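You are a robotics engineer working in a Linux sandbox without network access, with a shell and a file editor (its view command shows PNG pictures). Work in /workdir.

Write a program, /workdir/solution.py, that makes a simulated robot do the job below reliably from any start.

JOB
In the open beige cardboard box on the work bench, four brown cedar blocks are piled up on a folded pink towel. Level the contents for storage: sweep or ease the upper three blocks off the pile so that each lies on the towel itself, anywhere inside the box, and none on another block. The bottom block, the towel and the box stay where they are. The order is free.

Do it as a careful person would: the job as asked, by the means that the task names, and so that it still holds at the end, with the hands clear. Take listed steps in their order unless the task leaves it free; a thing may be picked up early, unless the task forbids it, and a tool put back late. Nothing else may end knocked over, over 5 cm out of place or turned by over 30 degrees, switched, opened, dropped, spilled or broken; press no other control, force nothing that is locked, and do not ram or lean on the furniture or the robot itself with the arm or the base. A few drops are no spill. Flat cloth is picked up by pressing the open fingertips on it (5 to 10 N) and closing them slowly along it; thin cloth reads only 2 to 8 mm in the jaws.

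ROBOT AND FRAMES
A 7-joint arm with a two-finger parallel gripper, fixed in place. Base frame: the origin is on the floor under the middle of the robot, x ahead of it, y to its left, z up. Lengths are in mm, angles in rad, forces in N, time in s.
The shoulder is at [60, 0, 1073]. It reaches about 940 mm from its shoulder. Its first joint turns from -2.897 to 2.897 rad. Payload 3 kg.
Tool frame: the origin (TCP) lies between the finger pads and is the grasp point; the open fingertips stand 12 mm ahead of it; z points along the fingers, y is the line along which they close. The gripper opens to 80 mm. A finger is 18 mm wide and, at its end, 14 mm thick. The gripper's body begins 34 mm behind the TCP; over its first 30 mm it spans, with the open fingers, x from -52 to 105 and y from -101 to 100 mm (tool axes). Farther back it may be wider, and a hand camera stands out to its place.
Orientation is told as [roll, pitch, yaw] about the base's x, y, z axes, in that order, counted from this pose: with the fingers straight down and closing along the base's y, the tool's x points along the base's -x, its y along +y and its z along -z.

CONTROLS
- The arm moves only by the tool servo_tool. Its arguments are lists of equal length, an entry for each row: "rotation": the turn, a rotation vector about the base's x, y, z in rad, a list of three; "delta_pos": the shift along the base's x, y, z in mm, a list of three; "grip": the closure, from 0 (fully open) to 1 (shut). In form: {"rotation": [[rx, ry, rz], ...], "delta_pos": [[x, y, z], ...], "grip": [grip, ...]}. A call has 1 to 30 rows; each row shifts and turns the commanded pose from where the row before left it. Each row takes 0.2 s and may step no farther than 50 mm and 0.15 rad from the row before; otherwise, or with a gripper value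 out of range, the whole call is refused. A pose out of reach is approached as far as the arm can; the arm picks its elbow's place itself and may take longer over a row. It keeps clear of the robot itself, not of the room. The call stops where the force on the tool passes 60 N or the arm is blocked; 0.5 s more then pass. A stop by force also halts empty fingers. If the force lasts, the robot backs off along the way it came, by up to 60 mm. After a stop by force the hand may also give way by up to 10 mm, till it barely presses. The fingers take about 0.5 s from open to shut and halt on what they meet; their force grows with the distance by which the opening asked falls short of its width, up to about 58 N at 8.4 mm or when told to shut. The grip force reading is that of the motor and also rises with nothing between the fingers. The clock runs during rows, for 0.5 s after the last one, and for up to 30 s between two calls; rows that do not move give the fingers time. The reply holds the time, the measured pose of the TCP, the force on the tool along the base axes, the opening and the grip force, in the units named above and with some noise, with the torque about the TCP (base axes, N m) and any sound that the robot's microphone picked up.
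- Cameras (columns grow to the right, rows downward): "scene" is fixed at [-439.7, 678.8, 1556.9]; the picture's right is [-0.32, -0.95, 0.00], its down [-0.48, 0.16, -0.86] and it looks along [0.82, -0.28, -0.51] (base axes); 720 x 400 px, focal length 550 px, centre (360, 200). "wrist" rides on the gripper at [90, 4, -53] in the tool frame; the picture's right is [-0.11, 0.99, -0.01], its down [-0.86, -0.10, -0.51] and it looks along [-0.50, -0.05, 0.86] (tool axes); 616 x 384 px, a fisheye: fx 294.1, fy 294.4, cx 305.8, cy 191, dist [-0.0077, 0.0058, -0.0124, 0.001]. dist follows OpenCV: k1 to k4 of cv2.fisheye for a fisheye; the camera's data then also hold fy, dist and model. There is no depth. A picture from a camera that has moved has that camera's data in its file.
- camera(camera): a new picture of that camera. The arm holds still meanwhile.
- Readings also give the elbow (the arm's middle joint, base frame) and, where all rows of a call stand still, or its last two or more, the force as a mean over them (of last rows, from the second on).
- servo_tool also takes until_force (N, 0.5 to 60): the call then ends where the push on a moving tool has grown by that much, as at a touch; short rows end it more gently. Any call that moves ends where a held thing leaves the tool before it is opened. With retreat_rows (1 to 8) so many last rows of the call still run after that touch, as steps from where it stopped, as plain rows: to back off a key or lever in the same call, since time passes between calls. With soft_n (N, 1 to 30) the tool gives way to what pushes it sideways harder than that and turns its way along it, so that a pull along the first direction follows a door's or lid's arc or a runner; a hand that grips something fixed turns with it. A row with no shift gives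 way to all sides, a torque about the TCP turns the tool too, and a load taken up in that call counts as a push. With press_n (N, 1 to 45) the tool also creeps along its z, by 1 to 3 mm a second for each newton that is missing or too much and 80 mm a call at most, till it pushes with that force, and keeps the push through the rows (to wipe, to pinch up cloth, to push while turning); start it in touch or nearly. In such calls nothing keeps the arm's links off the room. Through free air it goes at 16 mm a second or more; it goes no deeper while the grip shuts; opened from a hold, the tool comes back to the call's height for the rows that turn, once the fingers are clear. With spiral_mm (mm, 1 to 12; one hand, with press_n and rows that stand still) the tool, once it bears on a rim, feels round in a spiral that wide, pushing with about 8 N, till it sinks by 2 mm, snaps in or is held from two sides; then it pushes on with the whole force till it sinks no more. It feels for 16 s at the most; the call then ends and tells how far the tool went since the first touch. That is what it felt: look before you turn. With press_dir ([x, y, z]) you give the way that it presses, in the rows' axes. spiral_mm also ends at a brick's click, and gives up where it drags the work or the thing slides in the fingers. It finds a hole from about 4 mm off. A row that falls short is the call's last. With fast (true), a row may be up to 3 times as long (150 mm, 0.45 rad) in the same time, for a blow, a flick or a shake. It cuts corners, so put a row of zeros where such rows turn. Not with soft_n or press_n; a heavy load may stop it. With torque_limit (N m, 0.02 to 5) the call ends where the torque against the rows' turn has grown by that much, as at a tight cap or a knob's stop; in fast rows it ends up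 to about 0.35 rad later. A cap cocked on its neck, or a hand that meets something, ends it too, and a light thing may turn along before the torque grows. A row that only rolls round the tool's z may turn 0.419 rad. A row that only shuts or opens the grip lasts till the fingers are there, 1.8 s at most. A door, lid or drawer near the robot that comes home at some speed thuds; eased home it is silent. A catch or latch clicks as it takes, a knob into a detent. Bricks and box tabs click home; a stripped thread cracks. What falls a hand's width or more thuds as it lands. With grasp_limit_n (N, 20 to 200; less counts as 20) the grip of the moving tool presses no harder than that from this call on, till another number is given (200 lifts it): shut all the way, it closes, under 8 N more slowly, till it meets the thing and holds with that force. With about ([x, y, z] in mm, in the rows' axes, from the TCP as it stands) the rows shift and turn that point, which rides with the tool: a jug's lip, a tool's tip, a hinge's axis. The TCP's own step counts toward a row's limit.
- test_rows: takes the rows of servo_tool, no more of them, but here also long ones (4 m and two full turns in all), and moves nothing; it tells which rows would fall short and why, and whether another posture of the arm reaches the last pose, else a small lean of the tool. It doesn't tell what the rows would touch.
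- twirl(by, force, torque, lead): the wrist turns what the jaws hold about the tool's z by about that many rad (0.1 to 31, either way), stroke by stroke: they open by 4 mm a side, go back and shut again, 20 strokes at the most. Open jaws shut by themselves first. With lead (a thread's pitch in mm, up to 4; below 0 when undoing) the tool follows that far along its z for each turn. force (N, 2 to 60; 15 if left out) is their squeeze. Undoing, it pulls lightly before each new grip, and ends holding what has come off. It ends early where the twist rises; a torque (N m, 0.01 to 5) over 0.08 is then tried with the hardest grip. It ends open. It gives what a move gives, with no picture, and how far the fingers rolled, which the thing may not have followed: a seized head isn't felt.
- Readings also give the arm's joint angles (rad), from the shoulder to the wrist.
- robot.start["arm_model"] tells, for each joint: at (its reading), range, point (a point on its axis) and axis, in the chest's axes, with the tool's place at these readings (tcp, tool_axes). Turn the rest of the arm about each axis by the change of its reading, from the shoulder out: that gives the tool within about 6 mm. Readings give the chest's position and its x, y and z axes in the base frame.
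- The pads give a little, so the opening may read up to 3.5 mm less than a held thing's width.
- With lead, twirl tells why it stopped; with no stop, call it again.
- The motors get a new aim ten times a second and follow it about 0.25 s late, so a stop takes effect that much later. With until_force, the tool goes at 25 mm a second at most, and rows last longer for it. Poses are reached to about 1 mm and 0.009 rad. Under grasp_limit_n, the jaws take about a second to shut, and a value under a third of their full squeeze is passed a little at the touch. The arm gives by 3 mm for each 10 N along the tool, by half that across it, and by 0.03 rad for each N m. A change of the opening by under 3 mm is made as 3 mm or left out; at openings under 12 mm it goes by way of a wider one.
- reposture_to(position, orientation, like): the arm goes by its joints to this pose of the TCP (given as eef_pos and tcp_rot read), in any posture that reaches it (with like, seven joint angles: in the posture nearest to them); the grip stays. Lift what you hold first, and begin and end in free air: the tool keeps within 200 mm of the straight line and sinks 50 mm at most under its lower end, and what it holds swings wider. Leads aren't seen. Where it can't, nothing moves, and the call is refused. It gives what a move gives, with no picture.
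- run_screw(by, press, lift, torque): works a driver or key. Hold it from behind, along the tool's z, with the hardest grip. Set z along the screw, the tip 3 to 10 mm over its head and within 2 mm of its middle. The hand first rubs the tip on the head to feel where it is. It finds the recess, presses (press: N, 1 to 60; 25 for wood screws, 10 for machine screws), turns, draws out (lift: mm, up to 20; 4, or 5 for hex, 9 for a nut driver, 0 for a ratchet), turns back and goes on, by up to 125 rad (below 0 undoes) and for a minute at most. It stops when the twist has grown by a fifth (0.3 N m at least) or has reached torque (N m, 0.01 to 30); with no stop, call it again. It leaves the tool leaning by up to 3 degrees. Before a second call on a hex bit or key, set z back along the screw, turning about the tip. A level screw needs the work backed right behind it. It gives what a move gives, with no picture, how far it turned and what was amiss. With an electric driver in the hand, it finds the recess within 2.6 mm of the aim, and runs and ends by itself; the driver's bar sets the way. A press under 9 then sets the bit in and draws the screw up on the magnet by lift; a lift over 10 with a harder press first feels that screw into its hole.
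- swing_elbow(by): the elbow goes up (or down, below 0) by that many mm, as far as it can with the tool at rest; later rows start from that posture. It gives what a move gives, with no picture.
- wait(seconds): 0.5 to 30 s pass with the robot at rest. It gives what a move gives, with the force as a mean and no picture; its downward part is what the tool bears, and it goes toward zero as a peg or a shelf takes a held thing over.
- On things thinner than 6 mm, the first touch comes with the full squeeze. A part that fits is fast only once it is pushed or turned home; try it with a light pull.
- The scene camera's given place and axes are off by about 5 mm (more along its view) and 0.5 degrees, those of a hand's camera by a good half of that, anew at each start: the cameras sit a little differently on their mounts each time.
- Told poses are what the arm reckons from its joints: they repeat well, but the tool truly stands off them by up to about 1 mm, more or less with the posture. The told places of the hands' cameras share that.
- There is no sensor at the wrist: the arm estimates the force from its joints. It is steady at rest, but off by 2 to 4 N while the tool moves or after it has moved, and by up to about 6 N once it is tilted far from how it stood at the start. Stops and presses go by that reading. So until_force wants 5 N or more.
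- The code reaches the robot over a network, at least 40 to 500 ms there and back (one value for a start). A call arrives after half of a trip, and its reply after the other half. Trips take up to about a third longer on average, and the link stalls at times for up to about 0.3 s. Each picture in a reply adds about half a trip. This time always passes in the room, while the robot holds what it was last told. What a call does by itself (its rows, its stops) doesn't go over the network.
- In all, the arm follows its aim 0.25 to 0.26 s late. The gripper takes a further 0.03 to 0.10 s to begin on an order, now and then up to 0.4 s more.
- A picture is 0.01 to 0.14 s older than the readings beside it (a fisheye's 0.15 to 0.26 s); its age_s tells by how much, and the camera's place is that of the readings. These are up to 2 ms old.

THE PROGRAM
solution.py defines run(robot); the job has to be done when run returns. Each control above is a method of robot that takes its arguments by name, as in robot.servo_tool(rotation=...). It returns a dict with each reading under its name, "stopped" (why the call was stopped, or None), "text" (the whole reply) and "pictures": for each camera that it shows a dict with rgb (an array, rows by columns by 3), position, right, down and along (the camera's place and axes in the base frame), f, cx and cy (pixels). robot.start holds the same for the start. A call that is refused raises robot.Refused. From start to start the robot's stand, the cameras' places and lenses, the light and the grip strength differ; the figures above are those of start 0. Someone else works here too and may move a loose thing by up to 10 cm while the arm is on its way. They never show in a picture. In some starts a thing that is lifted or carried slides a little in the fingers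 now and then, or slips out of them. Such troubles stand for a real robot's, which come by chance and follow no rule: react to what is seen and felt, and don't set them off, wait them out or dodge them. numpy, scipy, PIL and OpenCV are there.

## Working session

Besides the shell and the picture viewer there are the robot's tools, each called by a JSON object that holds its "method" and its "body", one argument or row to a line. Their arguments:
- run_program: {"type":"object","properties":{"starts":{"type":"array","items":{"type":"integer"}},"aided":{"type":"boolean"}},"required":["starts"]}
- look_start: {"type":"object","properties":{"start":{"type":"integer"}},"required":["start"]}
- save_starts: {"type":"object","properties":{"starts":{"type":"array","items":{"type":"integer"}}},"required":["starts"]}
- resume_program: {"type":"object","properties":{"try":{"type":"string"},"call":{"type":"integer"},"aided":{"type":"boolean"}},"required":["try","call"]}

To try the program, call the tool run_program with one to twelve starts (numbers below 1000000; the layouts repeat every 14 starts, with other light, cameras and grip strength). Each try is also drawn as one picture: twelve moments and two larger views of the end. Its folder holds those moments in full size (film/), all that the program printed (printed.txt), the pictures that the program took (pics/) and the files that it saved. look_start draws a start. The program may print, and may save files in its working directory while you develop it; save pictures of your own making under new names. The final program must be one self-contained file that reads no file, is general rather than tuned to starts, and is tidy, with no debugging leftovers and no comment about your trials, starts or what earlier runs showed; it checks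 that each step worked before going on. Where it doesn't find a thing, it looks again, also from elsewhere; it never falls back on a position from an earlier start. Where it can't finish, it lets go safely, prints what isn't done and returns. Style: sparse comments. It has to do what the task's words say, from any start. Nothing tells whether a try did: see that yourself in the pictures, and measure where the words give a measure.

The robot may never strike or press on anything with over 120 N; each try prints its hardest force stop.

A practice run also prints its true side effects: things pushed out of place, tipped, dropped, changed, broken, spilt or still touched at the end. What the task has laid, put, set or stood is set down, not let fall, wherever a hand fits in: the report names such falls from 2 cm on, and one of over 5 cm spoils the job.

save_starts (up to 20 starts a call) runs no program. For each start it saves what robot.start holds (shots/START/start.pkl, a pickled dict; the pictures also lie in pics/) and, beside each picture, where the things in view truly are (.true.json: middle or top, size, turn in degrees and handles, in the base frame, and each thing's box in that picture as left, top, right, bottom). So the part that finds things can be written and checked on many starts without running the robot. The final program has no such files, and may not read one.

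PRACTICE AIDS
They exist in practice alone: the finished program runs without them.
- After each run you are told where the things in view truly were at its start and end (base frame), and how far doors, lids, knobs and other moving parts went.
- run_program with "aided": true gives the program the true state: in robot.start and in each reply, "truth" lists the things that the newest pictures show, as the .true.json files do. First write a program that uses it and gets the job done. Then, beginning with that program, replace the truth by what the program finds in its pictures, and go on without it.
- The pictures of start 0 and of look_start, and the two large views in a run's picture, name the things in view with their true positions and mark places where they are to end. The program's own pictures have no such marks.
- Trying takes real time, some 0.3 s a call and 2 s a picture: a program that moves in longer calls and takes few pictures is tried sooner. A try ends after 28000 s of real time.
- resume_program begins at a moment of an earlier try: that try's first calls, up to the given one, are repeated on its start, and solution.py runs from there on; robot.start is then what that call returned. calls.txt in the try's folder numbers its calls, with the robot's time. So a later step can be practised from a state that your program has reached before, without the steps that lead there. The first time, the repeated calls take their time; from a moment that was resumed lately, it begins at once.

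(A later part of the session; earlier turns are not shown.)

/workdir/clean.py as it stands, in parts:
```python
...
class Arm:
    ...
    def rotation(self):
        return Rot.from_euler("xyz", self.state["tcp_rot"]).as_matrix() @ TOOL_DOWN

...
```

{"method": "run_program", "body": {
  "starts": [100,101,102,103,104,105,106,107,108,109,110,111]
}}

```text
start 100: the program ran to its end; ended at 150 s after 113 calls; force stops 0; side effects: none; picture: runs/016_start100/film.png
truly, at the start (base frame, mm): cedar block middle [382.0, 571.0, 848.0], turned -83.0 degrees; folded hand towel middle [382.0, 571.0, 767.0]; cedar block middle [382.0, 571.0, 832.0], turned -83.0 degrees; cedar block middle [382.0, 571.0, 816.0], turned -83.0 degrees; cedar block middle [382.0, 571.0, 799.0], turned -83.0 degrees; keepsake box middle [382.0, 571.0, 792.0], turned -83.0 degrees
truly, at the end (base frame, mm): cedar block middle [311.0, 560.0, 801.0], turned -82.0 degrees; folded hand towel middle [382.0, 571.0, 767.0]; cedar block middle [460.0, 580.0, 801.0], turned -81.0 degrees; cedar block middle [380.0, 624.0, 800.0], turned -85.0 degrees; cedar block middle [381.0, 571.0, 801.0], turned -83.0 degrees; keepsake box middle [382.0, 571.0, 792.0], turned -83.0 degrees; spare bobbin middle [257.0, 721.0, 745.0], turned 9.0 degrees; spare bobbin middle [281.0, 772.0, 745.0], turned 1.0 degrees; food packet middle [44.0, 553.0, 811.0], turned 107.0 degrees; handkerchief middle [151.0, 723.0, 740.0], its own corners [[86.0, 646.0, 740.0], [229.0, 659.0, 740.0], [216.0, 801.0, 740.0], [73.0, 788.0, 740.0]], 100% lying open; sewing machine start key middle [506.0, 865.0, 909.0], slid to -0.0 (shut 0.0, open 2.0); presser foot lever middle [461.0, 890.0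, 917.0], turned to 48.0 degrees (shut 0.0, open 50.0); sewing machine needle bar middle [509.0, 884.0, 892.0], slid to 0.0 (shut 0.0, open 23.0); thread spool middle [328.0, 878.0, 764.0], turned 47.0 degrees; thread spool middle [273.0, 879.0, 764.0], turned 22.0 degrees; thread spool middle [189.0, 859.0, 764.0], turned -1.0 degrees
truly, parts that move: presser foot lever turns from 0 (shut) to 50 (open) degrees: 48 at the start, 48 to 48 on the way, 48 at the end; sewing machine start key slides from 0 (shut) to 2 (open) mm: -0 at the start, -0 to -0 on the way, -0 at the end; sewing machine needle bar slides from 0 (shut) to 23 (open) mm: 0 at the start, 0 to 0 on the way, 0 at the end; sewing machine presser foot slides from 0 (shut) to 5 (open) mm: -0 at the start, -0 to -0 on the way, -0 at the end; sewing machine presser bar slides from 0 (shut) to 12 (open) mm: 11.5 at the start, 11.5 to 11.5 on the way, 11.5 at the end
3 block(s) still on the pile, 0 off it but not flat: sweep
2 block(s) still on the pile, 1 off it but not flat: sweep
1 block(s) still on the pile, 2 off it but not flat: sweep
0 block(s) still on the pile, 2 off it but not flat: tip
0 block(s) still on the pile, 1 off it but not flat: tip
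Done: all four blocks lie flat on the towel.

start 101: the program ran to its end; ended at 179 s after 113 calls; force stops 0; side effects: none; picture: runs/016_start101/film.png
truly, at the start (base frame, mm): cedar block middle [427.0, 525.0, 982.0], turned -91.0 degrees; folded hand towel middle [427.0, 525.0, 887.0]; cedar block middle [427.0, 525.0, 962.0], turned -91.0 degrees; cedar block middle [427.0, 525.0, 943.0], turned -91.0 degrees; cedar block middle [427.0, 525.0, 923.0], turned -91.0 degrees; keepsake box middle [427.0, 525.0, 915.0], turned -91.0 degrees
truly, at the end (base frame, mm): cedar block middle [339.0, 528.0, 925.0], turned -93.0 degrees; folded hand towel middle [427.0, 525.0, 887.0]; cedar block middle [517.0, 525.0, 925.0], turned -89.0 degrees; cedar block middle [431.0, 585.0, 923.0], turned -92.0 degrees; cedar block middle [428.0, 526.0, 925.0], turned -90.0 degrees; keepsake box middle [427.0, 525.0, 915.0], turned -91.0 degrees; spare bobbin middle [324.0, 711.0, 864.0], turned -34.0 degrees; spare bobbin middle [378.0, 744.0, 864.0], turned 29.0 degrees; food tin middle [94.0, 501.0, 905.0], turned 137.0 degrees; thread spool middle [429.0, 802.0, 887.0], turned -33.0 degrees; handkerchief middle [207.0, 731.0, 858.0], its own corners [[126.0, 659.0, 858.0], [280.0, 649.0, 858.0], [289.0, 803.0, 858.0], [135.0, 813.0, 858.0]], 100% lying open; sewing machine start key middle [608.0, 823.0, 1041.0], slid to -0.0 (shut 0.0, open 2.0); presser foot lever middle [564.0, 858.0, 1049.0], turned to 48.0 degrees (shut 0.0, open 50.0); thread spool middle [280.0, 840.0, 887.0], turned -43.0 degrees; sewing machine needle bar middle [615.0, 843.0, 1022.0], slid to 0.0 (shut 0.0, open 25.0); thread spool middle [357.0, 885.0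, 887.0], turned 40.0 degrees
truly, parts that move: sewing machine start key slides from 0 (shut) to 2 (open) mm: -0 at the start, -0 to -0 on the way, -0 at the end; presser foot lever turns from 0 (shut) to 50 (open) degrees: 48 at the start, 48 to 48 on the way, 48 at the end; sewing machine needle bar slides from 0 (shut) to 25 (open) mm: 0 at the start, 0 to 0 on the way, 0 at the end; sewing machine presser bar slides from 0 (shut) to 13 (open) mm: 12.3 at the start, 12.3 to 12.3 on the way, 12.3 at the end; sewing machine presser foot slides from 0 (shut) to 5 (open) mm: -0 at the start, -0 to -0 on the way, -0 at the end
3 block(s) still on the pile, 0 off it but not flat: sweep
2 block(s) still on the pile, 1 off it but not flat: sweep
1 block(s) still on the pile, 2 off it but not flat: sweep
0 block(s) still on the pile, 2 off it but not flat: tip
0 block(s) still on the pile, 1 off it but not flat: tip
Done: all four blocks lie flat on the towel.

start 102: the program ran to its end; ended at 224 s after 113 calls; force stops 0; side effects: none; picture: runs/016_start102/film.png
truly, at the start (base frame, mm): cedar block middle [453.0, 435.0, 1018.0], turned -87.0 degrees; folded hand towel middle [453.0, 435.0, 916.0]; cedar block middle [453.0, 435.0, 996.0], turned -87.0 degrees; cedar block middle [453.0, 435.0, 975.0], turned -87.0 degrees; cedar block middle [453.0, 435.0, 953.0], turned -87.0 degrees; keepsake box middle [453.0, 435.0, 945.0], turned -87.0 degrees
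truly, at the end (base frame, mm): cedar block middle [406.0, 432.0, 955.0], turned -89.0 degrees; folded hand towel middle [453.0, 435.0, 916.0]; cedar block middle [358.0, 488.0, 953.0], turned -88.0 degrees; cedar block middle [451.0, 492.0, 954.0], turned -90.0 degrees; cedar block middle [452.0, 436.0, 954.0], turned -87.0 degrees; keepsake box middle [453.0, 435.0, 945.0], turned -87.0 degrees; spare bobbin middle [332.0, 640.0, 892.0], turned 12.0 degrees; spare bobbin middle [451.0, 665.0, 892.0], turned -51.0 degrees; thread spool middle [401.0, 716.0, 915.0], turned 33.0 degrees; sewing machine start key middle [629.0, 737.0, 1077.0], slid to -0.0 (shut 0.0, open 2.0); handkerchief middle [209.0, 643.0, 886.0], its own corners [[123.0, 568.0, 886.0], [284.0, 557.0, 886.0], [295.0, 718.0, 886.0], [134.0, 729.0, 886.0]], 100% lying open; presser foot lever middle [583.0, 774.0, 1086.0], turned to 48.0 degrees (shut 0.0, open 50.0); food tin middle [478.0, 770.0, 933.0], turned 121.0 degrees; sewing machine needle bar middle [636.0, 758.0, 1057.0], slid to 0.0 (shut 0.0, open 26.0)
truly, parts that move: sewing machine start key slides from 0 (shut) to 2 (open) mm: -0 at the start, -0 to -0 on the way, -0 at the end; presser foot lever turns from 0 (shut) to 50 (open) degrees: 48 at the start, 48 to 48 on the way, 48 at the end; sewing machine needle bar slides from 0 (shut) to 26 (open) mm: 0 at the start, 0 to 0 on the way, 0 at the end; sewing machine presser bar slides from 0 (shut) to 13 (open) mm: 12.9 at the start, 12.9 to 12.9 on the way, 12.9 at the end; sewing machine presser foot slides from 0 (shut) to 5 (open) mm: -0 at the start, -0 to -0 on the way, -0 at the end
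3 block(s) still on the pile, 0 off it but not flat: sweep
1 block(s) still on the pile, 2 off it but not flat: sweep
0 block(s) still on the pile, 2 off it but not flat: slide
0 block(s) still on the pile, 2 off it but not flat: tip
0 block(s) still on the pile, 1 off it but not flat: tip
Done: all four blocks lie flat on the towel.

start 103: the program ran to its end; ended at 162 s after 113 calls; force stops 0; side effects: none; picture: runs/016_start103/film.png
truly, at the start (base frame, mm): cedar block middle [405.0, 462.0, 903.0], turned -77.0 degrees; folded hand towel middle [405.0, 462.0, 818.0]; cedar block middle [404.0, 462.0, 886.0], turned -77.0 degrees; cedar block middle [405.0, 462.0, 869.0], turned -78.0 degrees; cedar block middle [405.0, 462.0, 851.0], turned -78.0 degrees; keepsake box middle [405.0, 462.0, 843.0], turned -77.0 degrees; spare bobbin middle [337.0, 640.0, 796.0], turned -38.0 degrees; handkerchief middle [167.0, 644.0, 791.0], its own corners [[97.0, 570.0, 791.0], [241.0, 573.0, 791.0], [238.0, 717.0, 791.0], [94.0, 714.0, 791.0]], 100% lying open; spare bobbin middle [319.0, 712.0, 796.0], turned 46.0 degrees; sewing machine start key middle [532.0, 761.0, 961.0], slid to -0.0 (shut 0.0, open 2.0); presser foot lever middle [489.0, 790.0, 969.0], turned to 48.0 degrees (shut 0.0, open 50.0); thread spool middle [232.0, 740.0, 817.0], turned -18.0 degrees; sewing machine needle bar middle [537.0, 779.0, 943.0], slid to 0.0 (shut 0.0, open 23.0); thread spool middle [275.0, 770.0, 817.0], turned -58.0 degrees; thread spool middle [352.0, 803.0, 817.0], turned -36.0 degrees; sewing machine presser bar middle [538.0, 802.0, 902.0], slid to 11.5 (shut 0.0, open 12.0)
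truly, at the end (base frame, mm): cedar block middle [364.0, 451.0, 852.0], turned -76.0 degrees; folded hand towel middle [405.0, 462.0, 818.0]; cedar block middle [321.0, 492.0, 852.0], turned -76.0 degrees; cedar block middle [392.0, 514.0, 851.0], turned -79.0 degrees; cedar block middle [404.0, 463.0, 852.0], turned -77.0 degrees; keepsake box middle [405.0, 462.0, 843.0], turned -77.0 degrees; spare bobbin middle [337.0, 640.0, 796.0], turned -38.0 degrees; sewing machine start key middle [532.0, 761.0, 961.0], slid to -0.0 (shut 0.0, open 2.0); spare bobbin middle [319.0, 712.0, 796.0], turned 46.0 degrees; presser foot lever middle [489.0, 790.0, 969.0], turned to 48.0 degrees (shut 0.0, open 50.0); handkerchief middle [167.0, 644.0, 791.0], its own corners [[97.0, 570.0, 791.0], [241.0, 573.0, 791.0], [238.0, 717.0, 791.0], [94.0, 714.0, 791.0]], 100% lying open; thread spool middle [232.0, 740.0, 817.0], turned -18.0 degrees; sewing machine needle bar middle [537.0, 779.0, 943.0], slid to 0.0 (shut 0.0, open 23.0); thread spool middle [275.0, 770.0, 817.0], turned -58.0 degrees; sewing machine presser bar middle [538.0, 802.0, 902.0], slid to 11.5 (shut 0.0, open 12.0); thread spool middle [352.0, 803.0, 817.0], turned -36.0 degrees
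truly, parts that move: sewing machine start key slides from 0 (shut) to 2 (open) mm: -0 at the start, -0 to -0 on the way, -0 at the end; presser foot lever turns from 0 (shut) to 50 (open) degrees: 48 at the start, 48 to 48 on the way, 48 at the end; sewing machine needle bar slides from 0 (shut) to 23 (open) mm: 0 at the start, 0 to 0 on the way, 0 at the end; sewing machine presser bar slides from 0 (shut) to 12 (open) mm: 11.5 at the start, 11.5 to 11.5 on the way, 11.5 at the end; sewing machine presser foot slides from 0 (shut) to 5 (open) mm: -0 at the start, -0 to -0 on the way, -0 at the end
3 block(s) still on the pile, 0 off it but not flat: sweep
1 block(s) still on the pile, 2 off it but not flat: sweep
0 block(s) still on the pile, 2 off it but not flat: slide
0 block(s) still on the pile, 2 off it but not flat: tip
0 block(s) still on the pile, 1 off it but not flat: tip
Done: all four blocks lie flat on the towel.

start 104: the program ran to its end; ended at 180 s after 114 calls; force stops 0; side effects: none; picture: runs/016_start104/film.png
truly, at the start (base frame, mm): cedar block middle [478.0, 522.0, 965.0], turned -79.0 degrees; folded hand towel middle [477.0, 522.0, 871.0]; cedar block middle [477.0, 522.0, 946.0], turned -79.0 degrees; cedar block middle [477.0, 522.0, 926.0], turned -79.0 degrees; handkerchief middle [222.0, 717.0, 840.0], its own corners [[139.0, 638.0, 840.0], [301.0, 635.0, 840.0], [304.0, 796.0, 840.0], [142.0, 799.0, 840.0]], 100% lying open; cedar block middle [477.0, 522.0, 907.0], turned -79.0 degrees; keepsake box middle [477.0, 522.0, 899.0], turned -79.0 degrees; spare bobbin middle [325.0, 793.0, 847.0], turned -64.0 degrees; spare bobbin middle [402.0, 782.0, 847.0], turned -19.0 degrees
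truly, at the end (base frame, mm): cedar block middle [395.0, 505.0, 909.0], turned -77.0 degrees; folded hand towel middle [477.0, 522.0, 871.0]; cedar block middle [567.0, 538.0, 909.0], turned -80.0 degrees; cedar block middle [469.0, 580.0, 908.0], turned -79.0 degrees; cedar block middle [477.0, 523.0, 909.0], turned -79.0 degrees; keepsake box middle [477.0, 522.0, 899.0], turned -79.0 degrees; spare bobbin middle [402.0, 782.0, 847.0], turned -19.0 degrees; sewing machine start key middle [636.0, 832.0, 1032.0], slid to -0.0 (shut 0.0, open 2.0); presser foot lever middle [589.0, 866.0, 1041.0], turned to 48.0 degrees (shut 0.0, open 50.0); handkerchief middle [222.0, 717.0, 840.0], its own corners [[139.0, 638.0, 840.0], [301.0, 635.0, 840.0], [304.0, 796.0, 840.0], [142.0, 799.0, 840.0]], 100% lying open; spare bobbin middle [325.0, 793.0, 847.0], turned -64.0 degrees; thread spool middle [468.0, 833.0, 868.0], turned 6.0 degrees; thread spool middle [408.0, 840.0, 868.0], turned 38.0 degrees; sewing machine needle bar middle [642.0, 853.0, 1012.0], slid to 0.0 (shut 0.0, open 26.0)
truly, parts that move: sewing machine start key slides from 0 (shut) to 2 (open) mm: -0 at the start, -0 to -0 on the way, -0 at the end; presser foot lever turns from 0 (shut) to 50 (open) degrees: 48 at the start, 48 to 48 on the way, 48 at the end; sewing machine needle bar slides from 0 (shut) to 26 (open) mm: 0 at the start, 0 to 0 on the way, 0 at the end; sewing machine presser foot slides from 0 (shut) to 5 (open) mm: -0 at the start, -0 to -0 on the way, -0 at the end; sewing machine presser bar slides from 0 (shut) to 13 (open) mm: 12.9 at the start, 12.9 to 12.9 on the way, 12.9 at the end; bobbin winder start key slides from 0 (shut) to 2 (open) mm: -0 at the start, -0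 to -0 on the way, -0 at the end
3 block(s) still on the pile, 0 off it but not flat: sweep
2 block(s) still on the pile, 1 off it but not flat: sweep
1 block(s) still on the pile, 2 off it but not flat: sweep
0 block(s) still on the pile, 2 off it but not flat: tip
0 block(s) still on the pile, 1 off it but not flat: tip
Done: all four blocks lie flat on the towel.

start 105: the program ran to its end; ended at 166 s after 113 calls; force stops 0; side effects: none; picture: runs/016_start105/film.png
truly, at the start (base frame, mm): cedar block middle [500.0, 445.0, 1012.0], turned -96.0 degrees; folded hand towel middle [500.0, 445.0, 909.0]; cedar block middle [500.0, 445.0, 990.0], turned -96.0 degrees; cedar block middle [500.0, 445.0, 968.0], turned -96.0 degrees
truly, at the end (base frame, mm): cedar block middle [412.0, 455.0, 948.0], turned -96.0 degrees; folded hand towel middle [500.0, 445.0, 909.0]; cedar block middle [594.0, 434.0, 948.0], turned -97.0 degrees; cedar block middle [510.0, 507.0, 946.0], turned -96.0 degrees; cedar block middle [501.0, 445.0, 948.0], turned -96.0 degrees; keepsake box middle [500.0, 445.0, 938.0], turned -96.0 degrees; spare bobbin middle [440.0, 655.0, 886.0], turned 12.0 degrees; food packet middle [151.0, 502.0, 964.0], turned 24.0 degrees; thread spool middle [541.0, 725.0, 909.0], turned 7.0 degrees; spare bobbin middle [425.0, 733.0, 886.0], turned -37.0 degrees; handkerchief middle [280.0, 672.0, 879.0], its own corners [[192.0, 602.0, 879.0], [351.0, 584.0, 879.0], [369.0, 743.0, 879.0], [210.0, 760.0, 879.0]], 100% lying open; sewing machine start key middle [699.0, 747.0, 1068.0], slid to -0.0 (shut 0.0, open 2.0); thread spool middle [379.0, 771.0, 909.0], turned -59.0 degrees; sewing machine needle bar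 middle [707.0, 767.0, 1049.0], slid to 0.0 (shut 0.0, open 26.0); thread spool middle [433.0, 825.0, 909.0], turned 23.0 degrees
truly, parts that move: sewing machine start key slides from 0 (shut) to 2 (open) mm: -0 at the start, -0 to -0 on the way, -0 at the end; presser foot lever turns from 0 (shut) to 50 (open) degrees: 48 at the start, 48 to 48 on the way, 48 at the end; sewing machine needle bar slides from 0 (shut) to 26 (open) mm: 0 at the start, 0 to 0 on the way, 0 at the end; sewing machine presser foot slides from 0 (shut) to 5 (open) mm: -0 at the start, -0 to -0 on the way, -0 at the end; bobbin winder start key slides from 0 (shut) to 2 (open) mm: -0 at the start, -0 to -0 on the way, -0 at the end; sewing machine presser bar slides from 0 (shut) to 13 (open) mm: 12.8 at the start, 12.8 to 12.8 on the way, 12.8 at the end
3 block(s) still on the pile, 0 off it but not flat: sweep
2 block(s) still on the pile, 1 off it but not flat: sweep
1 block(s) still on the pile, 2 off it but not flat: sweep
0 block(s) still on the pile, 2 off it but not flat: tip
0 block(s) still on the pile, 1 off it but not flat: tip
Done: all four blocks lie flat on the towel.

start 106: the program ran to its end; ended at 187 s after 124 calls; force stops 0; side effects: none; picture: runs/016_start106/film.png
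truly, at the start (base frame, mm): cedar block middle [432.0, 492.0, 934.0], turned -98.0 degrees; folded hand towel middle [432.0, 492.0, 839.0]; cedar block middle [432.0, 492.0, 914.0], turned -98.0 degrees; cedar block middle [432.0, 492.0, 895.0], turned -98.0 degrees; handkerchief middle [186.0, 675.0, 810.0], its own corners [[109.0, 597.0, 810.0], [265.0, 597.0, 810.0], [264.0, 753.0, 810.0], [108.0, 752.0, 810.0]], 100% lying open; cedar block middle [432.0, 492.0, 875.0], turned -98.0 degrees; thread spool middle [231.0, 818.0, 837.0], turned -46.0 degrees; spare bobbin middle [348.0, 714.0, 816.0], turned 37.0 degrees; keepsake box middle [432.0, 492.0, 867.0], turned -98.0 degrees; spare bobbin middle [405.0, 683.0, 816.0], turned -51.0 degrees; baby pillowcase middle [-138.0, 778.0, 823.0], its own corners [[-328.0, 632.0, 823.0], [24.0, 632.0, 823.0], [42.0, 905.0, 823.0], [-311.0, 906.0, 824.0]], 100% lying open; ironing pad middle [-141.0, 778.0, 816.0], turned 0.0 degrees; thread spool middle [363.0, 783.0, 837.0], turned 21.0 degrees; tape measure middle [201.0, 912.0, 844.0], turned -85.0 degrees
truly, at the end (base frame, mm): cedar block middle [352.0, 499.0, 877.0], turned -98.0 degrees; folded hand towel middle [432.0, 492.0, 839.0]; cedar block middle [519.0, 478.0, 877.0], turned -100.0 degrees; cedar block middle [446.0, 545.0, 876.0], turned -99.0 degrees; cedar block middle [431.0, 492.0, 877.0], turned -98.0 degrees; keepsake box middle [432.0, 492.0, 867.0], turned -98.0 degrees; spare bobbin middle [405.0, 683.0, 816.0], turned -51.0 degrees; spare bobbin middle [348.0, 714.0, 816.0], turned 37.0 degrees; sewing machine start key middle [584.0, 793.0, 994.0], slid to -0.0 (shut 0.0, open 2.0); presser foot lever middle [538.0, 826.0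, 1003.0], turned to 48.0 degrees (shut 0.0, open 50.0); handkerchief middle [186.0, 675.0, 810.0], its own corners [[109.0, 597.0, 810.0], [265.0, 597.0, 810.0], [264.0, 753.0, 810.0], [108.0, 752.0, 810.0]], 100% lying open; thread spool middle [363.0, 783.0, 837.0], turned 21.0 degrees; sewing machine needle bar middle [589.0, 814.0, 975.0], slid to 0.0 (shut 0.0, open 25.0); thread spool middle [400.0, 842.0, 837.0], turned -32.0 degrees; thread spool middle [231.0, 818.0, 837.0], turned -46.0 degrees; sewing machine presser bar middle [591.0, 837.0, 931.0], slid to 12.5 (shut 0.0, open 13.0)
truly, parts that move: presser foot lever turns from 0 (shut) to 50 (open) degrees: 48 at the start, 48 to 48 on the way, 48 at the end; sewing machine start key slides from 0 (shut) to 2 (open) mm: -0 at the start, -0 to -0 on the way, -0 at the end; sewing machine needle bar slides from 0 (shut) to 25 (open) mm: 0 at the start, 0 to 0 on the way, 0 at the end; sewing machine presser bar slides from 0 (shut) to 13 (open) mm: 12.5 at the start, 12.5 to 12.5 on the way, 12.5 at the end; sewing machine presser foot slides from 0 (shut) to 5 (open) mm: -0 at the start, -0 to -0 on the way, -0 at the end; bobbin winder start key slides from 0 (shut) to 2 (open) mm: -0 at the start, -0 to -0 on the way, -0 at the end
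3 block(s) still on the pile, 0 off it but not flat: sweep
2 block(s) still on the pile, 1 off it but not flat: sweep
1 block(s) still on the pile, 2 off it but not flat: sweep
0 block(s) still on the pile, 2 off it but not flat: tip
0 block(s) still on the pile, 1 off it but not flat: tip
Done: all four blocks lie flat on the towel.

start 107: the program ran to its end; ended at 154 s after 113 calls; force stops 0; side effects: none; picture: runs/016_start107/film.png
truly, at the start (base frame, mm): cedar block middle [569.0, 476.0, 843.0], turned -93.0 degrees; folded hand towel middle [569.0, 476.0, 756.0]; cedar block middle [569.0, 476.0, 825.0], turned -93.0 degrees; cedar block middle [569.0, 476.0, 807.0], turned -93.0 degrees; succulent middle [243.0, 494.0, 777.0], turned 74.0 degrees; handkerchief middle [353.0, 687.0, 728.0], its own corners [[274.0, 623.0, 728.0], [417.0, 607.0, 728.0], [433.0, 750.0, 728.0], [290.0, 766.0, 728.0]], 100% lying open; baby pillowcase middle [66.0, 816.0, 740.0], its own corners [[-124.0, 702.0, 740.0], [200.0, 665.0, 740.0], [245.0, 914.0, 740.0], [-79.0, 951.0, 741.0]], 100% lying open; ironing pad middle [64.0, 816.0, 734.0], turned -6.0 degrees
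truly, at the end (base frame, mm): cedar block middle [482.0, 480.0, 790.0], turned -93.0 degrees; folded hand towel middle [569.0, 476.0, 755.0]; cedar block middle [659.0, 471.0, 789.0], turned -93.0 degrees; cedar block middle [579.0, 531.0, 789.0], turned -94.0 degrees; cedar block middle [569.0, 477.0, 790.0], turned -93.0 degrees; keepsake box middle [569.0, 476.0, 781.0], turned -93.0 degrees; spare bobbin middle [517.0, 709.0, 733.0], turned 33.0 degrees; spare bobbin middle [574.0, 710.0, 733.0], turned 4.0 degrees; succulent middle [243.0, 494.0, 777.0], turned 74.0 degrees; sewing machine start key middle [731.0, 754.0, 899.0], slid to -0.0 (shut 0.0, open 2.0); presser foot lever middle [692.0, 788.0, 907.0], turned to 48.0 degrees (shut 0.0, open 50.0); handkerchief middle [353.0, 687.0, 728.0], its own corners [[274.0, 623.0, 728.0], [417.0, 607.0, 728.0], [433.0, 750.0, 728.0], [290.0, 766.0, 728.0]], 100% lying open; sewing machine needle bar middle [738.0, 772.0, 881.0], slid to 0.0 (shut 0.0, open 23.0); thread spool middle [603.0, 769.0, 752.0], turned 16.0 degrees; sewing machine presser bar middle [742.0, 794.0, 840.0], slid to 11.5 (shut 0.0, open 12.0); thread spool middle [516.0, 822.0, 752.0], turned 35.0 degrees
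truly, parts that move: sewing machine start key slides from 0 (shut) to 2 (open) mm: -0 at the start, -0 to -0 on the way, -0 at the end; presser foot lever turns from 0 (shut) to 50 (open) degrees: 48 at the start, 48 to 48 on the way, 48 at the end; sewing machine needle bar slides from 0 (shut) to 23 (open) mm: 0 at the start, 0 to 0 on the way, 0 at the end; sewing machine presser bar slides from 0 (shut) to 12 (open) mm: 11.5 at the start, 11.5 to 11.5 on the way, 11.5 at the end; sewing machine presser foot slides from 0 (shut) to 5 (open) mm: -0 at the start, -0 to -0 on the way, -0 at the end
3 block(s) still on the pile, 0 off it but not flat: sweep
2 block(s) still on the pile, 1 off it but not flat: sweep
1 block(s) still on the pile, 2 off it but not flat: sweep
0 block(s) still on the pile, 2 off it but not flat: tip
0 block(s) still on the pile, 1 off it but not flat: tip
Done: all four blocks lie flat on the towel.

start 108: the program ran to its end; ended at 159 s after 113 calls; force stops 0; side effects: none; picture: runs/016_start108/film.png
truly, at the start (base frame, mm): cedar block middle [432.0, 538.0, 788.0], turned -80.0 degrees; folded hand towel middle [432.0, 538.0, 711.0]; cedar block middle [432.0, 538.0, 773.0], turned -80.0 degrees; cedar block middle [432.0, 538.0, 758.0], turned -80.0 degrees
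truly, at the end (base frame, mm): cedar block middle [360.0, 527.0, 744.0], turned -80.0 degrees; folded hand towel middle [432.0, 538.0, 711.0]; cedar block middle [506.0, 550.0, 744.0], turned -79.0 degrees; cedar block middle [426.0, 587.0, 743.0], turned -80.0 degrees; cedar block middle [432.0, 538.0, 744.0], turned -80.0 degrees; keepsake box middle [432.0, 538.0, 736.0], turned -80.0 degrees; spare bobbin middle [358.0, 678.0, 690.0], turned 25.0 degrees; spare bobbin middle [325.0, 737.0, 690.0], turned -62.0 degrees; sewing machine start key middle [538.0, 825.0, 851.0], slid to -0.0 (shut 0.0, open 2.0); presser foot lever middle [494.0, 850.0, 858.0], turned to 48.0 degrees (shut 0.0, open 50.0); thread spool middle [423.0, 791.0, 707.0], turned 27.0 degrees; handkerchief middle [193.0, 684.0, 685.0], its own corners [[130.0, 608.0, 685.0], [269.0, 621.0, 685.0], [255.0, 761.0, 685.0], [116.0, 747.0, 685.0]], 100% lying open; sewing machine needle bar middle [541.0, 843.0, 834.0], slid to 0.0 (shut 0.0, open 22.0); thread spool middle [233.0, 780.0, 707.0], turned 1.0 degrees; thread spool middle [330.0, 821.0, 707.0], turned 48.0 degrees; sewing machine presser bar middle [541.0, 865.0, 793.0], slid to 11.2 (shut 0.0, open 12.0)
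truly, parts that move: presser foot lever turns from 0 (shut) to 50 (open) degrees: 48 at the start, 48 to 48 on the way, 48 at the end; sewing machine start key slides from 0 (shut) to 2 (open) mm: -0 at the start, -0 to -0 on the way, -0 at the end; sewing machine needle bar slides from 0 (shut) to 22 (open) mm: 0 at the start, 0 to 0 on the way, 0 at the end; sewing machine presser foot slides from 0 (shut) to 5 (open) mm: -0 at the start, -0 to -0 on the way, -0 at the end; sewing machine presser bar slides from 0 (shut) to 12 (open) mm: 11.2 at the start, 11.2 to 11.2 on the way, 11.2 at the end
3 block(s) still on the pile, 0 off it but not flat: sweep
2 block(s) still on the pile, 1 off it but not flat: sweep
1 block(s) still on the pile, 2 off it but not flat: sweep
0 block(s) still on the pile, 2 off it but not flat: tip
0 block(s) still on the pile, 1 off it but not flat: tip
Done: all four blocks lie flat on the towel.

start 109: the program ran to its end; ended at 231 s after 130 calls; force stops 0; side effects: none; picture: runs/016_start109/film.png
truly, at the start (base frame, mm): cedar block middle [420.0, 522.0, 973.0], turned -81.0 degrees; folded hand towel middle [420.0, 522.0, 880.0]; cedar block middle [420.0, 522.0, 954.0], turned -81.0 degrees; cedar block middle [420.0, 522.0, 935.0], turned -81.0 degrees; cedar block middle [420.0, 522.0, 916.0], turned -81.0 degrees; keepsake box middle [420.0, 522.0, 908.0], turned -81.0 degrees; handkerchief middle [178.0, 714.0, 851.0], its own corners [[104.0, 633.0, 851.0], [259.0, 639.0, 851.0], [252.0, 795.0, 851.0], [97.0, 788.0, 851.0]], 100% lying open; spare bobbin middle [354.0, 739.0, 857.0], turned 12.0 degrees; spare bobbin middle [282.0, 792.0, 857.0], turned -42.0 degrees
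truly, at the end (base frame, mm): cedar block middle [333.0, 508.0, 918.0], turned -81.0 degrees; folded hand towel middle [420.0, 522.0, 880.0]; cedar block middle [502.0, 591.0, 916.0], turned -76.0 degrees; cedar block middle [492.0, 531.0, 918.0], turned -82.0 degrees; cedar block middle [420.0, 522.0, 918.0], turned -82.0 degrees; keepsake box middle [420.0, 522.0, 908.0], turned -81.0 degrees; spare bobbin middle [354.0, 739.0, 857.0], turned 12.0 degrees; handkerchief middle [178.0, 714.0, 851.0], its own corners [[104.0, 633.0, 851.0], [259.0, 639.0, 851.0], [252.0, 795.0, 851.0], [97.0, 788.0, 851.0]], 100% lying open; spare bobbin middle [282.0, 792.0, 857.0], turned -42.0 degrees; sewing machine start key middle [570.0, 849.0, 1035.0], slid to -0.0 (shut 0.0, open 2.0); presser foot lever middle [522.0, 879.0, 1044.0], turned to 48.0 degrees (shut 0.0, open 50.0); sewing machine needle bar middle [574.0, 869.0, 1016.0], slid to 0.0 (shut 0.0, open 25.0); thread spool middle [273.0, 859.0, 879.0], turned 41.0 degrees; thread spool middle [374.0, 884.0, 879.0], turned 22.0 degrees
truly, parts that move: presser foot lever turns from 0 (shut) to 50 (open) degrees: 48 at the start, 48 to 48 on the way, 48 at the end; sewing machine start key slides from 0 (shut) to 2 (open) mm: -0 at the start, -0 to -0 on the way, -0 at the end; sewing machine needle bar slides from 0 (shut) to 25 (open) mm: 0 at the start, 0 to 0 on the way, 0 at the end; sewing machine presser foot slides from 0 (shut) to 5 (open) mm: -0 at the start, -0 to -0 on the way, -0 at the end; sewing machine presser bar slides from 0 (shut) to 13 (open) mm: 12.5 at the start, 12.5 to 12.5 on the way, 12.5 at the end
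3 block(s) still on the pile, 0 off it but not flat: sweep
2 block(s) still on the pile, 1 off it but not flat: sweep
0 block(s) still on the pile, 3 off it but not flat: tip
0 block(s) still on the pile, 2 off it but not flat: slide
0 block(s) still on the pile, 2 off it but not flat: tip
0 block(s) still on the pile, 1 off it but not flat: tip
Done: all four blocks lie flat on the towel.

start 110: the program ran to its end; ended at 151 s after 113 calls; force stops 0; side effects: none; picture: runs/016_start110/film.png
truly, at the start (base frame, mm): cedar block middle [530.0, 471.0, 812.0], turned -101.0 degrees; folded hand towel middle [530.0, 471.0, 728.0]; cedar block middle [530.0, 471.0, 795.0], turned -101.0 degrees; cedar block middle [530.0, 471.0, 778.0], turned -102.0 degrees; cedar block middle [530.0, 471.0, 761.0], turned -101.0 degrees; keepsake box middle [530.0, 471.0, 753.0], turned -101.0 degrees; food packet middle [181.0, 430.0, 769.0], turned -9.0 degrees
truly, at the end (base frame, mm): cedar block middle [455.0, 487.0, 762.0], turned -102.0 degrees; folded hand towel middle [530.0, 471.0, 728.0]; cedar block middle [611.0, 452.0, 762.0], turned -101.0 degrees; cedar block middle [545.0, 524.0, 761.0], turned -101.0 degrees; cedar block middle [530.0, 472.0, 762.0], turned -101.0 degrees; keepsake box middle [530.0, 471.0, 753.0], turned -101.0 degrees; spare bobbin middle [400.0, 632.0, 707.0], turned 1.0 degrees; spare bobbin middle [522.0, 691.0, 707.0], turned -32.0 degrees; sewing machine start key middle [679.0, 740.0, 868.0], slid to -0.0 (shut 0.0, open 2.0); presser foot lever middle [639.0, 772.0, 875.0], turned to 48.0 degrees (shut 0.0, open 50.0); thread spool middle [427.0, 739.0, 725.0], turned -55.0 degrees; handkerchief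 middle [314.0, 660.0, 702.0], its own corners [[239.0, 596.0, 702.0], [379.0, 585.0, 702.0], [389.0, 725.0, 702.0], [249.0, 735.0, 702.0]], 100% lying open; sewing machine needle bar middle [685.0, 757.0, 851.0], slid to 0.0 (shut 0.0, open 22.0); food packet middle [181.0, 430.0, 769.0], turned -9.0 degrees; thread spool middle [545.0, 771.0, 725.0], turned -5.0 degrees; sewing machine presser bar middle [688.0, 779.0, 810.0], slid to 11.2 (shut 0.0, open 12.0)
truly, parts that move: presser foot lever turns from 0 (shut) to 50 (open) degrees: 48 at the start, 48 to 48 on the way, 48 at the end; sewing machine start key slides from 0 (shut) to 2 (open) mm: -0 at the start, -0 to -0 on the way, -0 at the end; sewing machine needle bar slides from 0 (shut) to 22 (open) mm: 0 at the start, 0 to 0 on the way, 0 at the end; sewing machine presser bar slides from 0 (shut) to 12 (open) mm: 11.2 at the start, 11.2 to 11.2 on the way, 11.2 at the end; sewing machine presser foot slides from 0 (shut) to 5 (open) mm: -0 at the start, -0 to -0 on the way, -0 at the end
3 block(s) still on the pile, 0 off it but not flat: sweep
2 block(s) still on the pile, 1 off it but not flat: sweep
1 block(s) still on the pile, 2 off it but not flat: sweep
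0 block(s) still on the pile, 2 off it but not flat: tip
0 block(s) still on the pile, 1 off it but not flat: tip
Done: all four blocks lie flat on the towel.

start 111: the program ran to its end; ended at 166 s after 113 calls; force stops 0; side effects: none; picture: runs/016_start111/film.png
truly, at the start (base frame, mm): cedar block middle [523.0, 487.0, 955.0], turned -105.0 degrees; folded hand towel middle [523.0, 487.0, 861.0]; cedar block middle [523.0, 487.0, 936.0], turned -105.0 degrees; cedar block middle [523.0, 487.0, 916.0], turned -105.0 degrees; soap dispenser pump middle [165.0, 492.0, 998.0], slid to -0.0 (shut 0.0, open 14.0); soap dispenser middle [174.0, 487.0, 903.0], turned -28.0 degrees
truly, at the end (base frame, mm): cedar block middle [442.0, 512.0, 899.0], turned -107.0 degrees; folded hand towel middle [523.0, 487.0, 861.0]; cedar block middle [612.0, 463.0, 898.0], turned -104.0 degrees; cedar block middle [540.0, 545.0, 897.0], turned -106.0 degrees; cedar block middle [524.0, 488.0, 898.0], turned -105.0 degrees; keepsake box middle [523.0, 487.0, 889.0], turned -105.0 degrees; soap dispenser pump middle [165.0, 492.0, 998.0], slid to -0.0 (shut 0.0, open 14.0); spare bobbin middle [426.0, 691.0, 837.0], turned -29.0 degrees; thread spool middle [467.0, 766.0, 858.0], turned -53.0 degrees; sewing machine start key middle [697.0, 789.0, 1018.0], slid to -0.0 (shut 0.0, open 2.0); soap dispenser middle [174.0, 487.0, 903.0], turned -28.0 degrees; presser foot lever middle [653.0, 825.0, 1027.0], turned to 48.0 degrees (shut 0.0, open 50.0); handkerchief middle [286.0, 698.0, 831.0], its own corners [[202.0, 625.0, 831.0], [359.0, 614.0, 831.0], [371.0, 771.0, 831.0], [213.0, 783.0, 831.0]], 100% lying open; spare bobbin middle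 [389.0, 784.0, 837.0], turned 4.0 degrees; sewing machine needle bar middle [704.0, 809.0, 999.0], slid to 0.0 (shut 0.0, open 25.0); thread spool middle [509.0, 845.0, 858.0], turned 27.0 degrees
truly, parts that move: soap dispenser pump slides from 0 (shut) to 14 (open) mm: -0 at the start, -0 to -0 on the way, -0 at the end; sewing machine start key slides from 0 (shut) to 2 (open) mm: -0 at the start, -0 to -0 on the way, -0 at the end; presser foot lever turns from 0 (shut) to 50 (open) degrees: 48 at the start, 48 to 48 on the way, 48 at the end; sewing machine needle bar slides from 0 (shut) to 25 (open) mm: 0 at the start, 0 to 0 on the way, 0 at the end; sewing machine presser bar slides from 0 (shut) to 13 (open) mm: 12.6 at the start, 12.6 to 12.6 on the way, 12.6 at the end; sewing machine presser foot slides from 0 (shut) to 5 (open) mm: -0 at the start, -0 to -0 on the way, -0 at the end
3 block(s) still on the pile, 0 off it but not flat: sweep
2 block(s) still on the pile, 1 off it but not flat: sweep
1 block(s) still on the pile, 2 off it but not flat: sweep
0 block(s) still on the pile, 2 off it but not flat: tip
0 block(s) still on the pile, 1 off it but not flat: tip
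Done: all four blocks lie flat on the towel.
```

```bash
cd /workdir && cat > last.sh <<'EOF'
n=$(ls runs | cut -d_ -f1 | sort | tail -1)
for d in runs/${n}_*; do echo -n "${d##*start}:"; tail -1 $d/log.txt | sed 's/.* n/ n/'; grep short $d/log.txt | cut -c1-150; done
EOF
bash last.sh
```

```text
100: n1 (-0,1,-1 t3)(81,-2,-0 t2)(6,55,-2 t3)(-72,-0,-1 t4) T 
101: n1 (1,1,-0 t1)(-91,1,0 t2)(91,1,0 t3)(2,61,-2 t4) T 
102: n1 (-1,1,-1 t0)(1,59,-0 t9)(-48,-2,-1 t3)(-94,57,0 t4) T 
103: n1 (-1,1,-0 t2)(-76,49,-1 t4)(-2,55,-1 t2)(-42,-2,-1 t2) T 
104: n1 (1,1,-1 t2)(92,-1,0 t1)(-83,-2,-1 t6)(3,60,-2 t9) T 
105: n1 (1,1,-1 t1)(97,-0,1 t1)(-91,2,-1 t6)(3,64,-2 t2) T 
106: n1 (-1,1,-1 t1)(7,57,-1 t4)(-80,-3,-0 t5)(90,-1,0 t3) T 
107: n1 (1,2,-1 t3)(-90,0,-1 t3)(6,58,-2 t3)(94,2,-1 t11) T 
 [short [-10.   -8.3  -0.2] None {'rest': 2} ]
108: n1 (0,1,-1 t1)(3,51,-0 t1)(77,-0,1 t1)(-72,2,0 t1) T 
109: n1 (0,0,-0 t2)(-91,-0,1 t2)(73,-1,-0 t0)(93,58,-1 t4) T 
110: n1 (0,1,-1 t4)(84,-2,1 t12)(5,56,0 t3)(-79,-0,1 t11) T 
111: n1 (-0,1,-1 t4)(95,0,0 t2)(-87,2,0 t1)(-0,61,-2 t2) T 
 [short [-5.6 -5.7 -1. ] None {'rest': 2} ]
```

```bash
cd /workdir && cat > ends.py <<'EOF'
import sys,glob,json,os,numpy as np,cv2
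T=[]
for d in sorted(glob.glob(f'runs/{sys.argv[1]}_*')):
    f=sorted(glob.glob(d+'/pics/*wrist.png'))[-1]
    im=cv2.imread(f)[10:374,150:462].copy()
    im=cv2.resize(im,None,fx=0.7,fy=0.7,interpolation=cv2.INTER_AREA)
    cv2.putText(im,d.split('start')[1],(4,16),0,0.5,(255,255,255),1); T.append(im)
T+=[T[0]*0]*(-len(T)%6)
cv2.imwrite('pics/ends.png',np.vstack([np.hstack(T[i:i+6]) for i in range(0,len(T),6)]))
EOF
python3 ends.py 016
```

```text
(no output)
```

View /workdir/pics/ends.png

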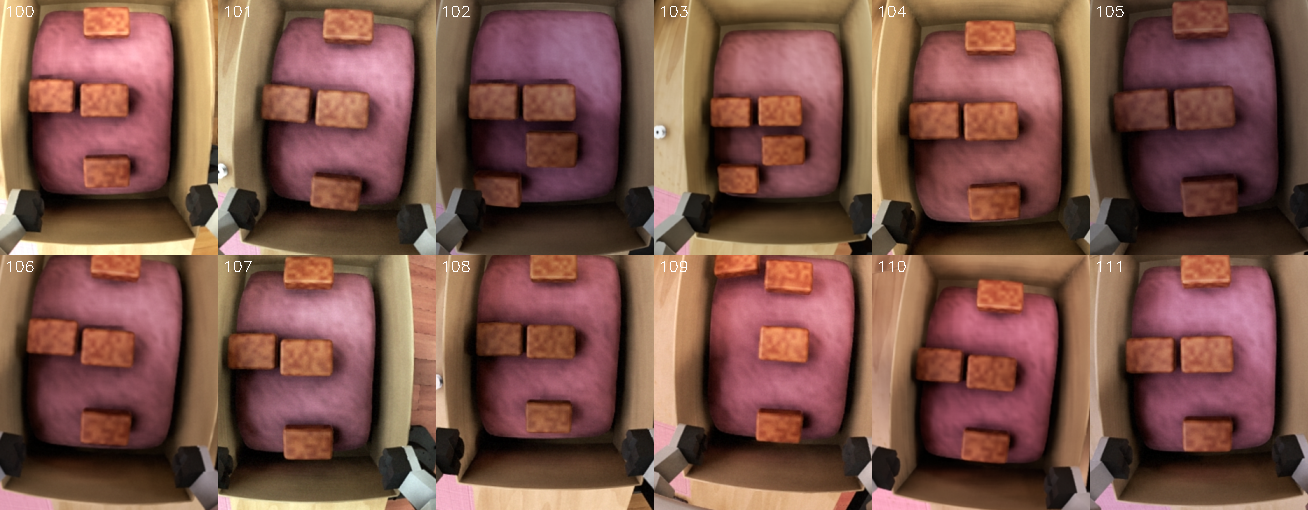

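```bash
cd /workdir && cat > t8.py <<'EOF'
import pickle,os,numpy as np,clean as S
from types import SimpleNamespace as NS
R=[]
for s in sorted(map(int,os.listdir('shots'))):
    st=pickle.load(open(f'shots/{s}/start.pkl','rb')); a=S.Arm(NS(start=st)); p=st['pictures']['wrist']
    al=a.rotation.T@p['along']; R.append([np.arctan2(-al[0],al[2]),al[1],*a.camera_mount,p['f'],p['cy'],p['rgb'].shape[0]])
print(np.min(R,0).round(2),np.max(R,0).round(2),np.corrcoef(np.array(R)[:,:5].T)[0].round(2))
EOF
python3 t8.py; cat runs/016_start109/log.txt | cut -c1-150
```

```text
[ 5.100e-01 -7.000e-02  8.300e+01 -5.990e+00 -5.440e+01  2.819e+02
  1.805e+02  3.840e+02] [ 6.800e-01  7.000e-02  9.580e+01  5.820e+00 -4.850e+01  3.260e+02
  2.035e+02  3.840e+02] [1.   0.12 0.1  0.1  0.03]
base [419.3 522.3 915.6] [49.3 34.3 18.9] err [ 0.4 -2.2 -0.7] towel [230. 173.   0.]
 n4 (-0,1,56 t2) T 
   sweep -171deg c1.3 -> (-49,1,0 t0) n3 (-13,-0,37 t1)(-55,-1,8 t77) T 
   sweep 10deg c1.3 -> (50,1,0 t0) n1 (0,0,-1 t2)(67,-0,7 t89)(42,-2,6 t88)(-55,-0,8 t88) T 
   tip -171deg c1.5 -> (-86,-0,-1 t0) n1 (-0,0,1 t3)(67,0,8 t87)(-90,-0,1 t2)(42,-2,7 t88) T 
   slide 103deg c3.2 -> (63,57,8 t87) n1 (0,1,0 t1)(-91,-1,0 t1)(63,57,5 t90)(41,-0,7 t87) T 
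   tip 12deg c2.5 -> (93,59,0 t0) n1 (0,0,0 t0)(41,-1,7 t86)(-91,-0,1 t2)(93,59,-2 t7) T 
   tip 7deg c1.6 -> (73,-2,0 t0) n1 (0,0,-0 t2)(-91,-0,1 t2)(73,-1,-0 t0)(93,58,-1 t4) T 
```

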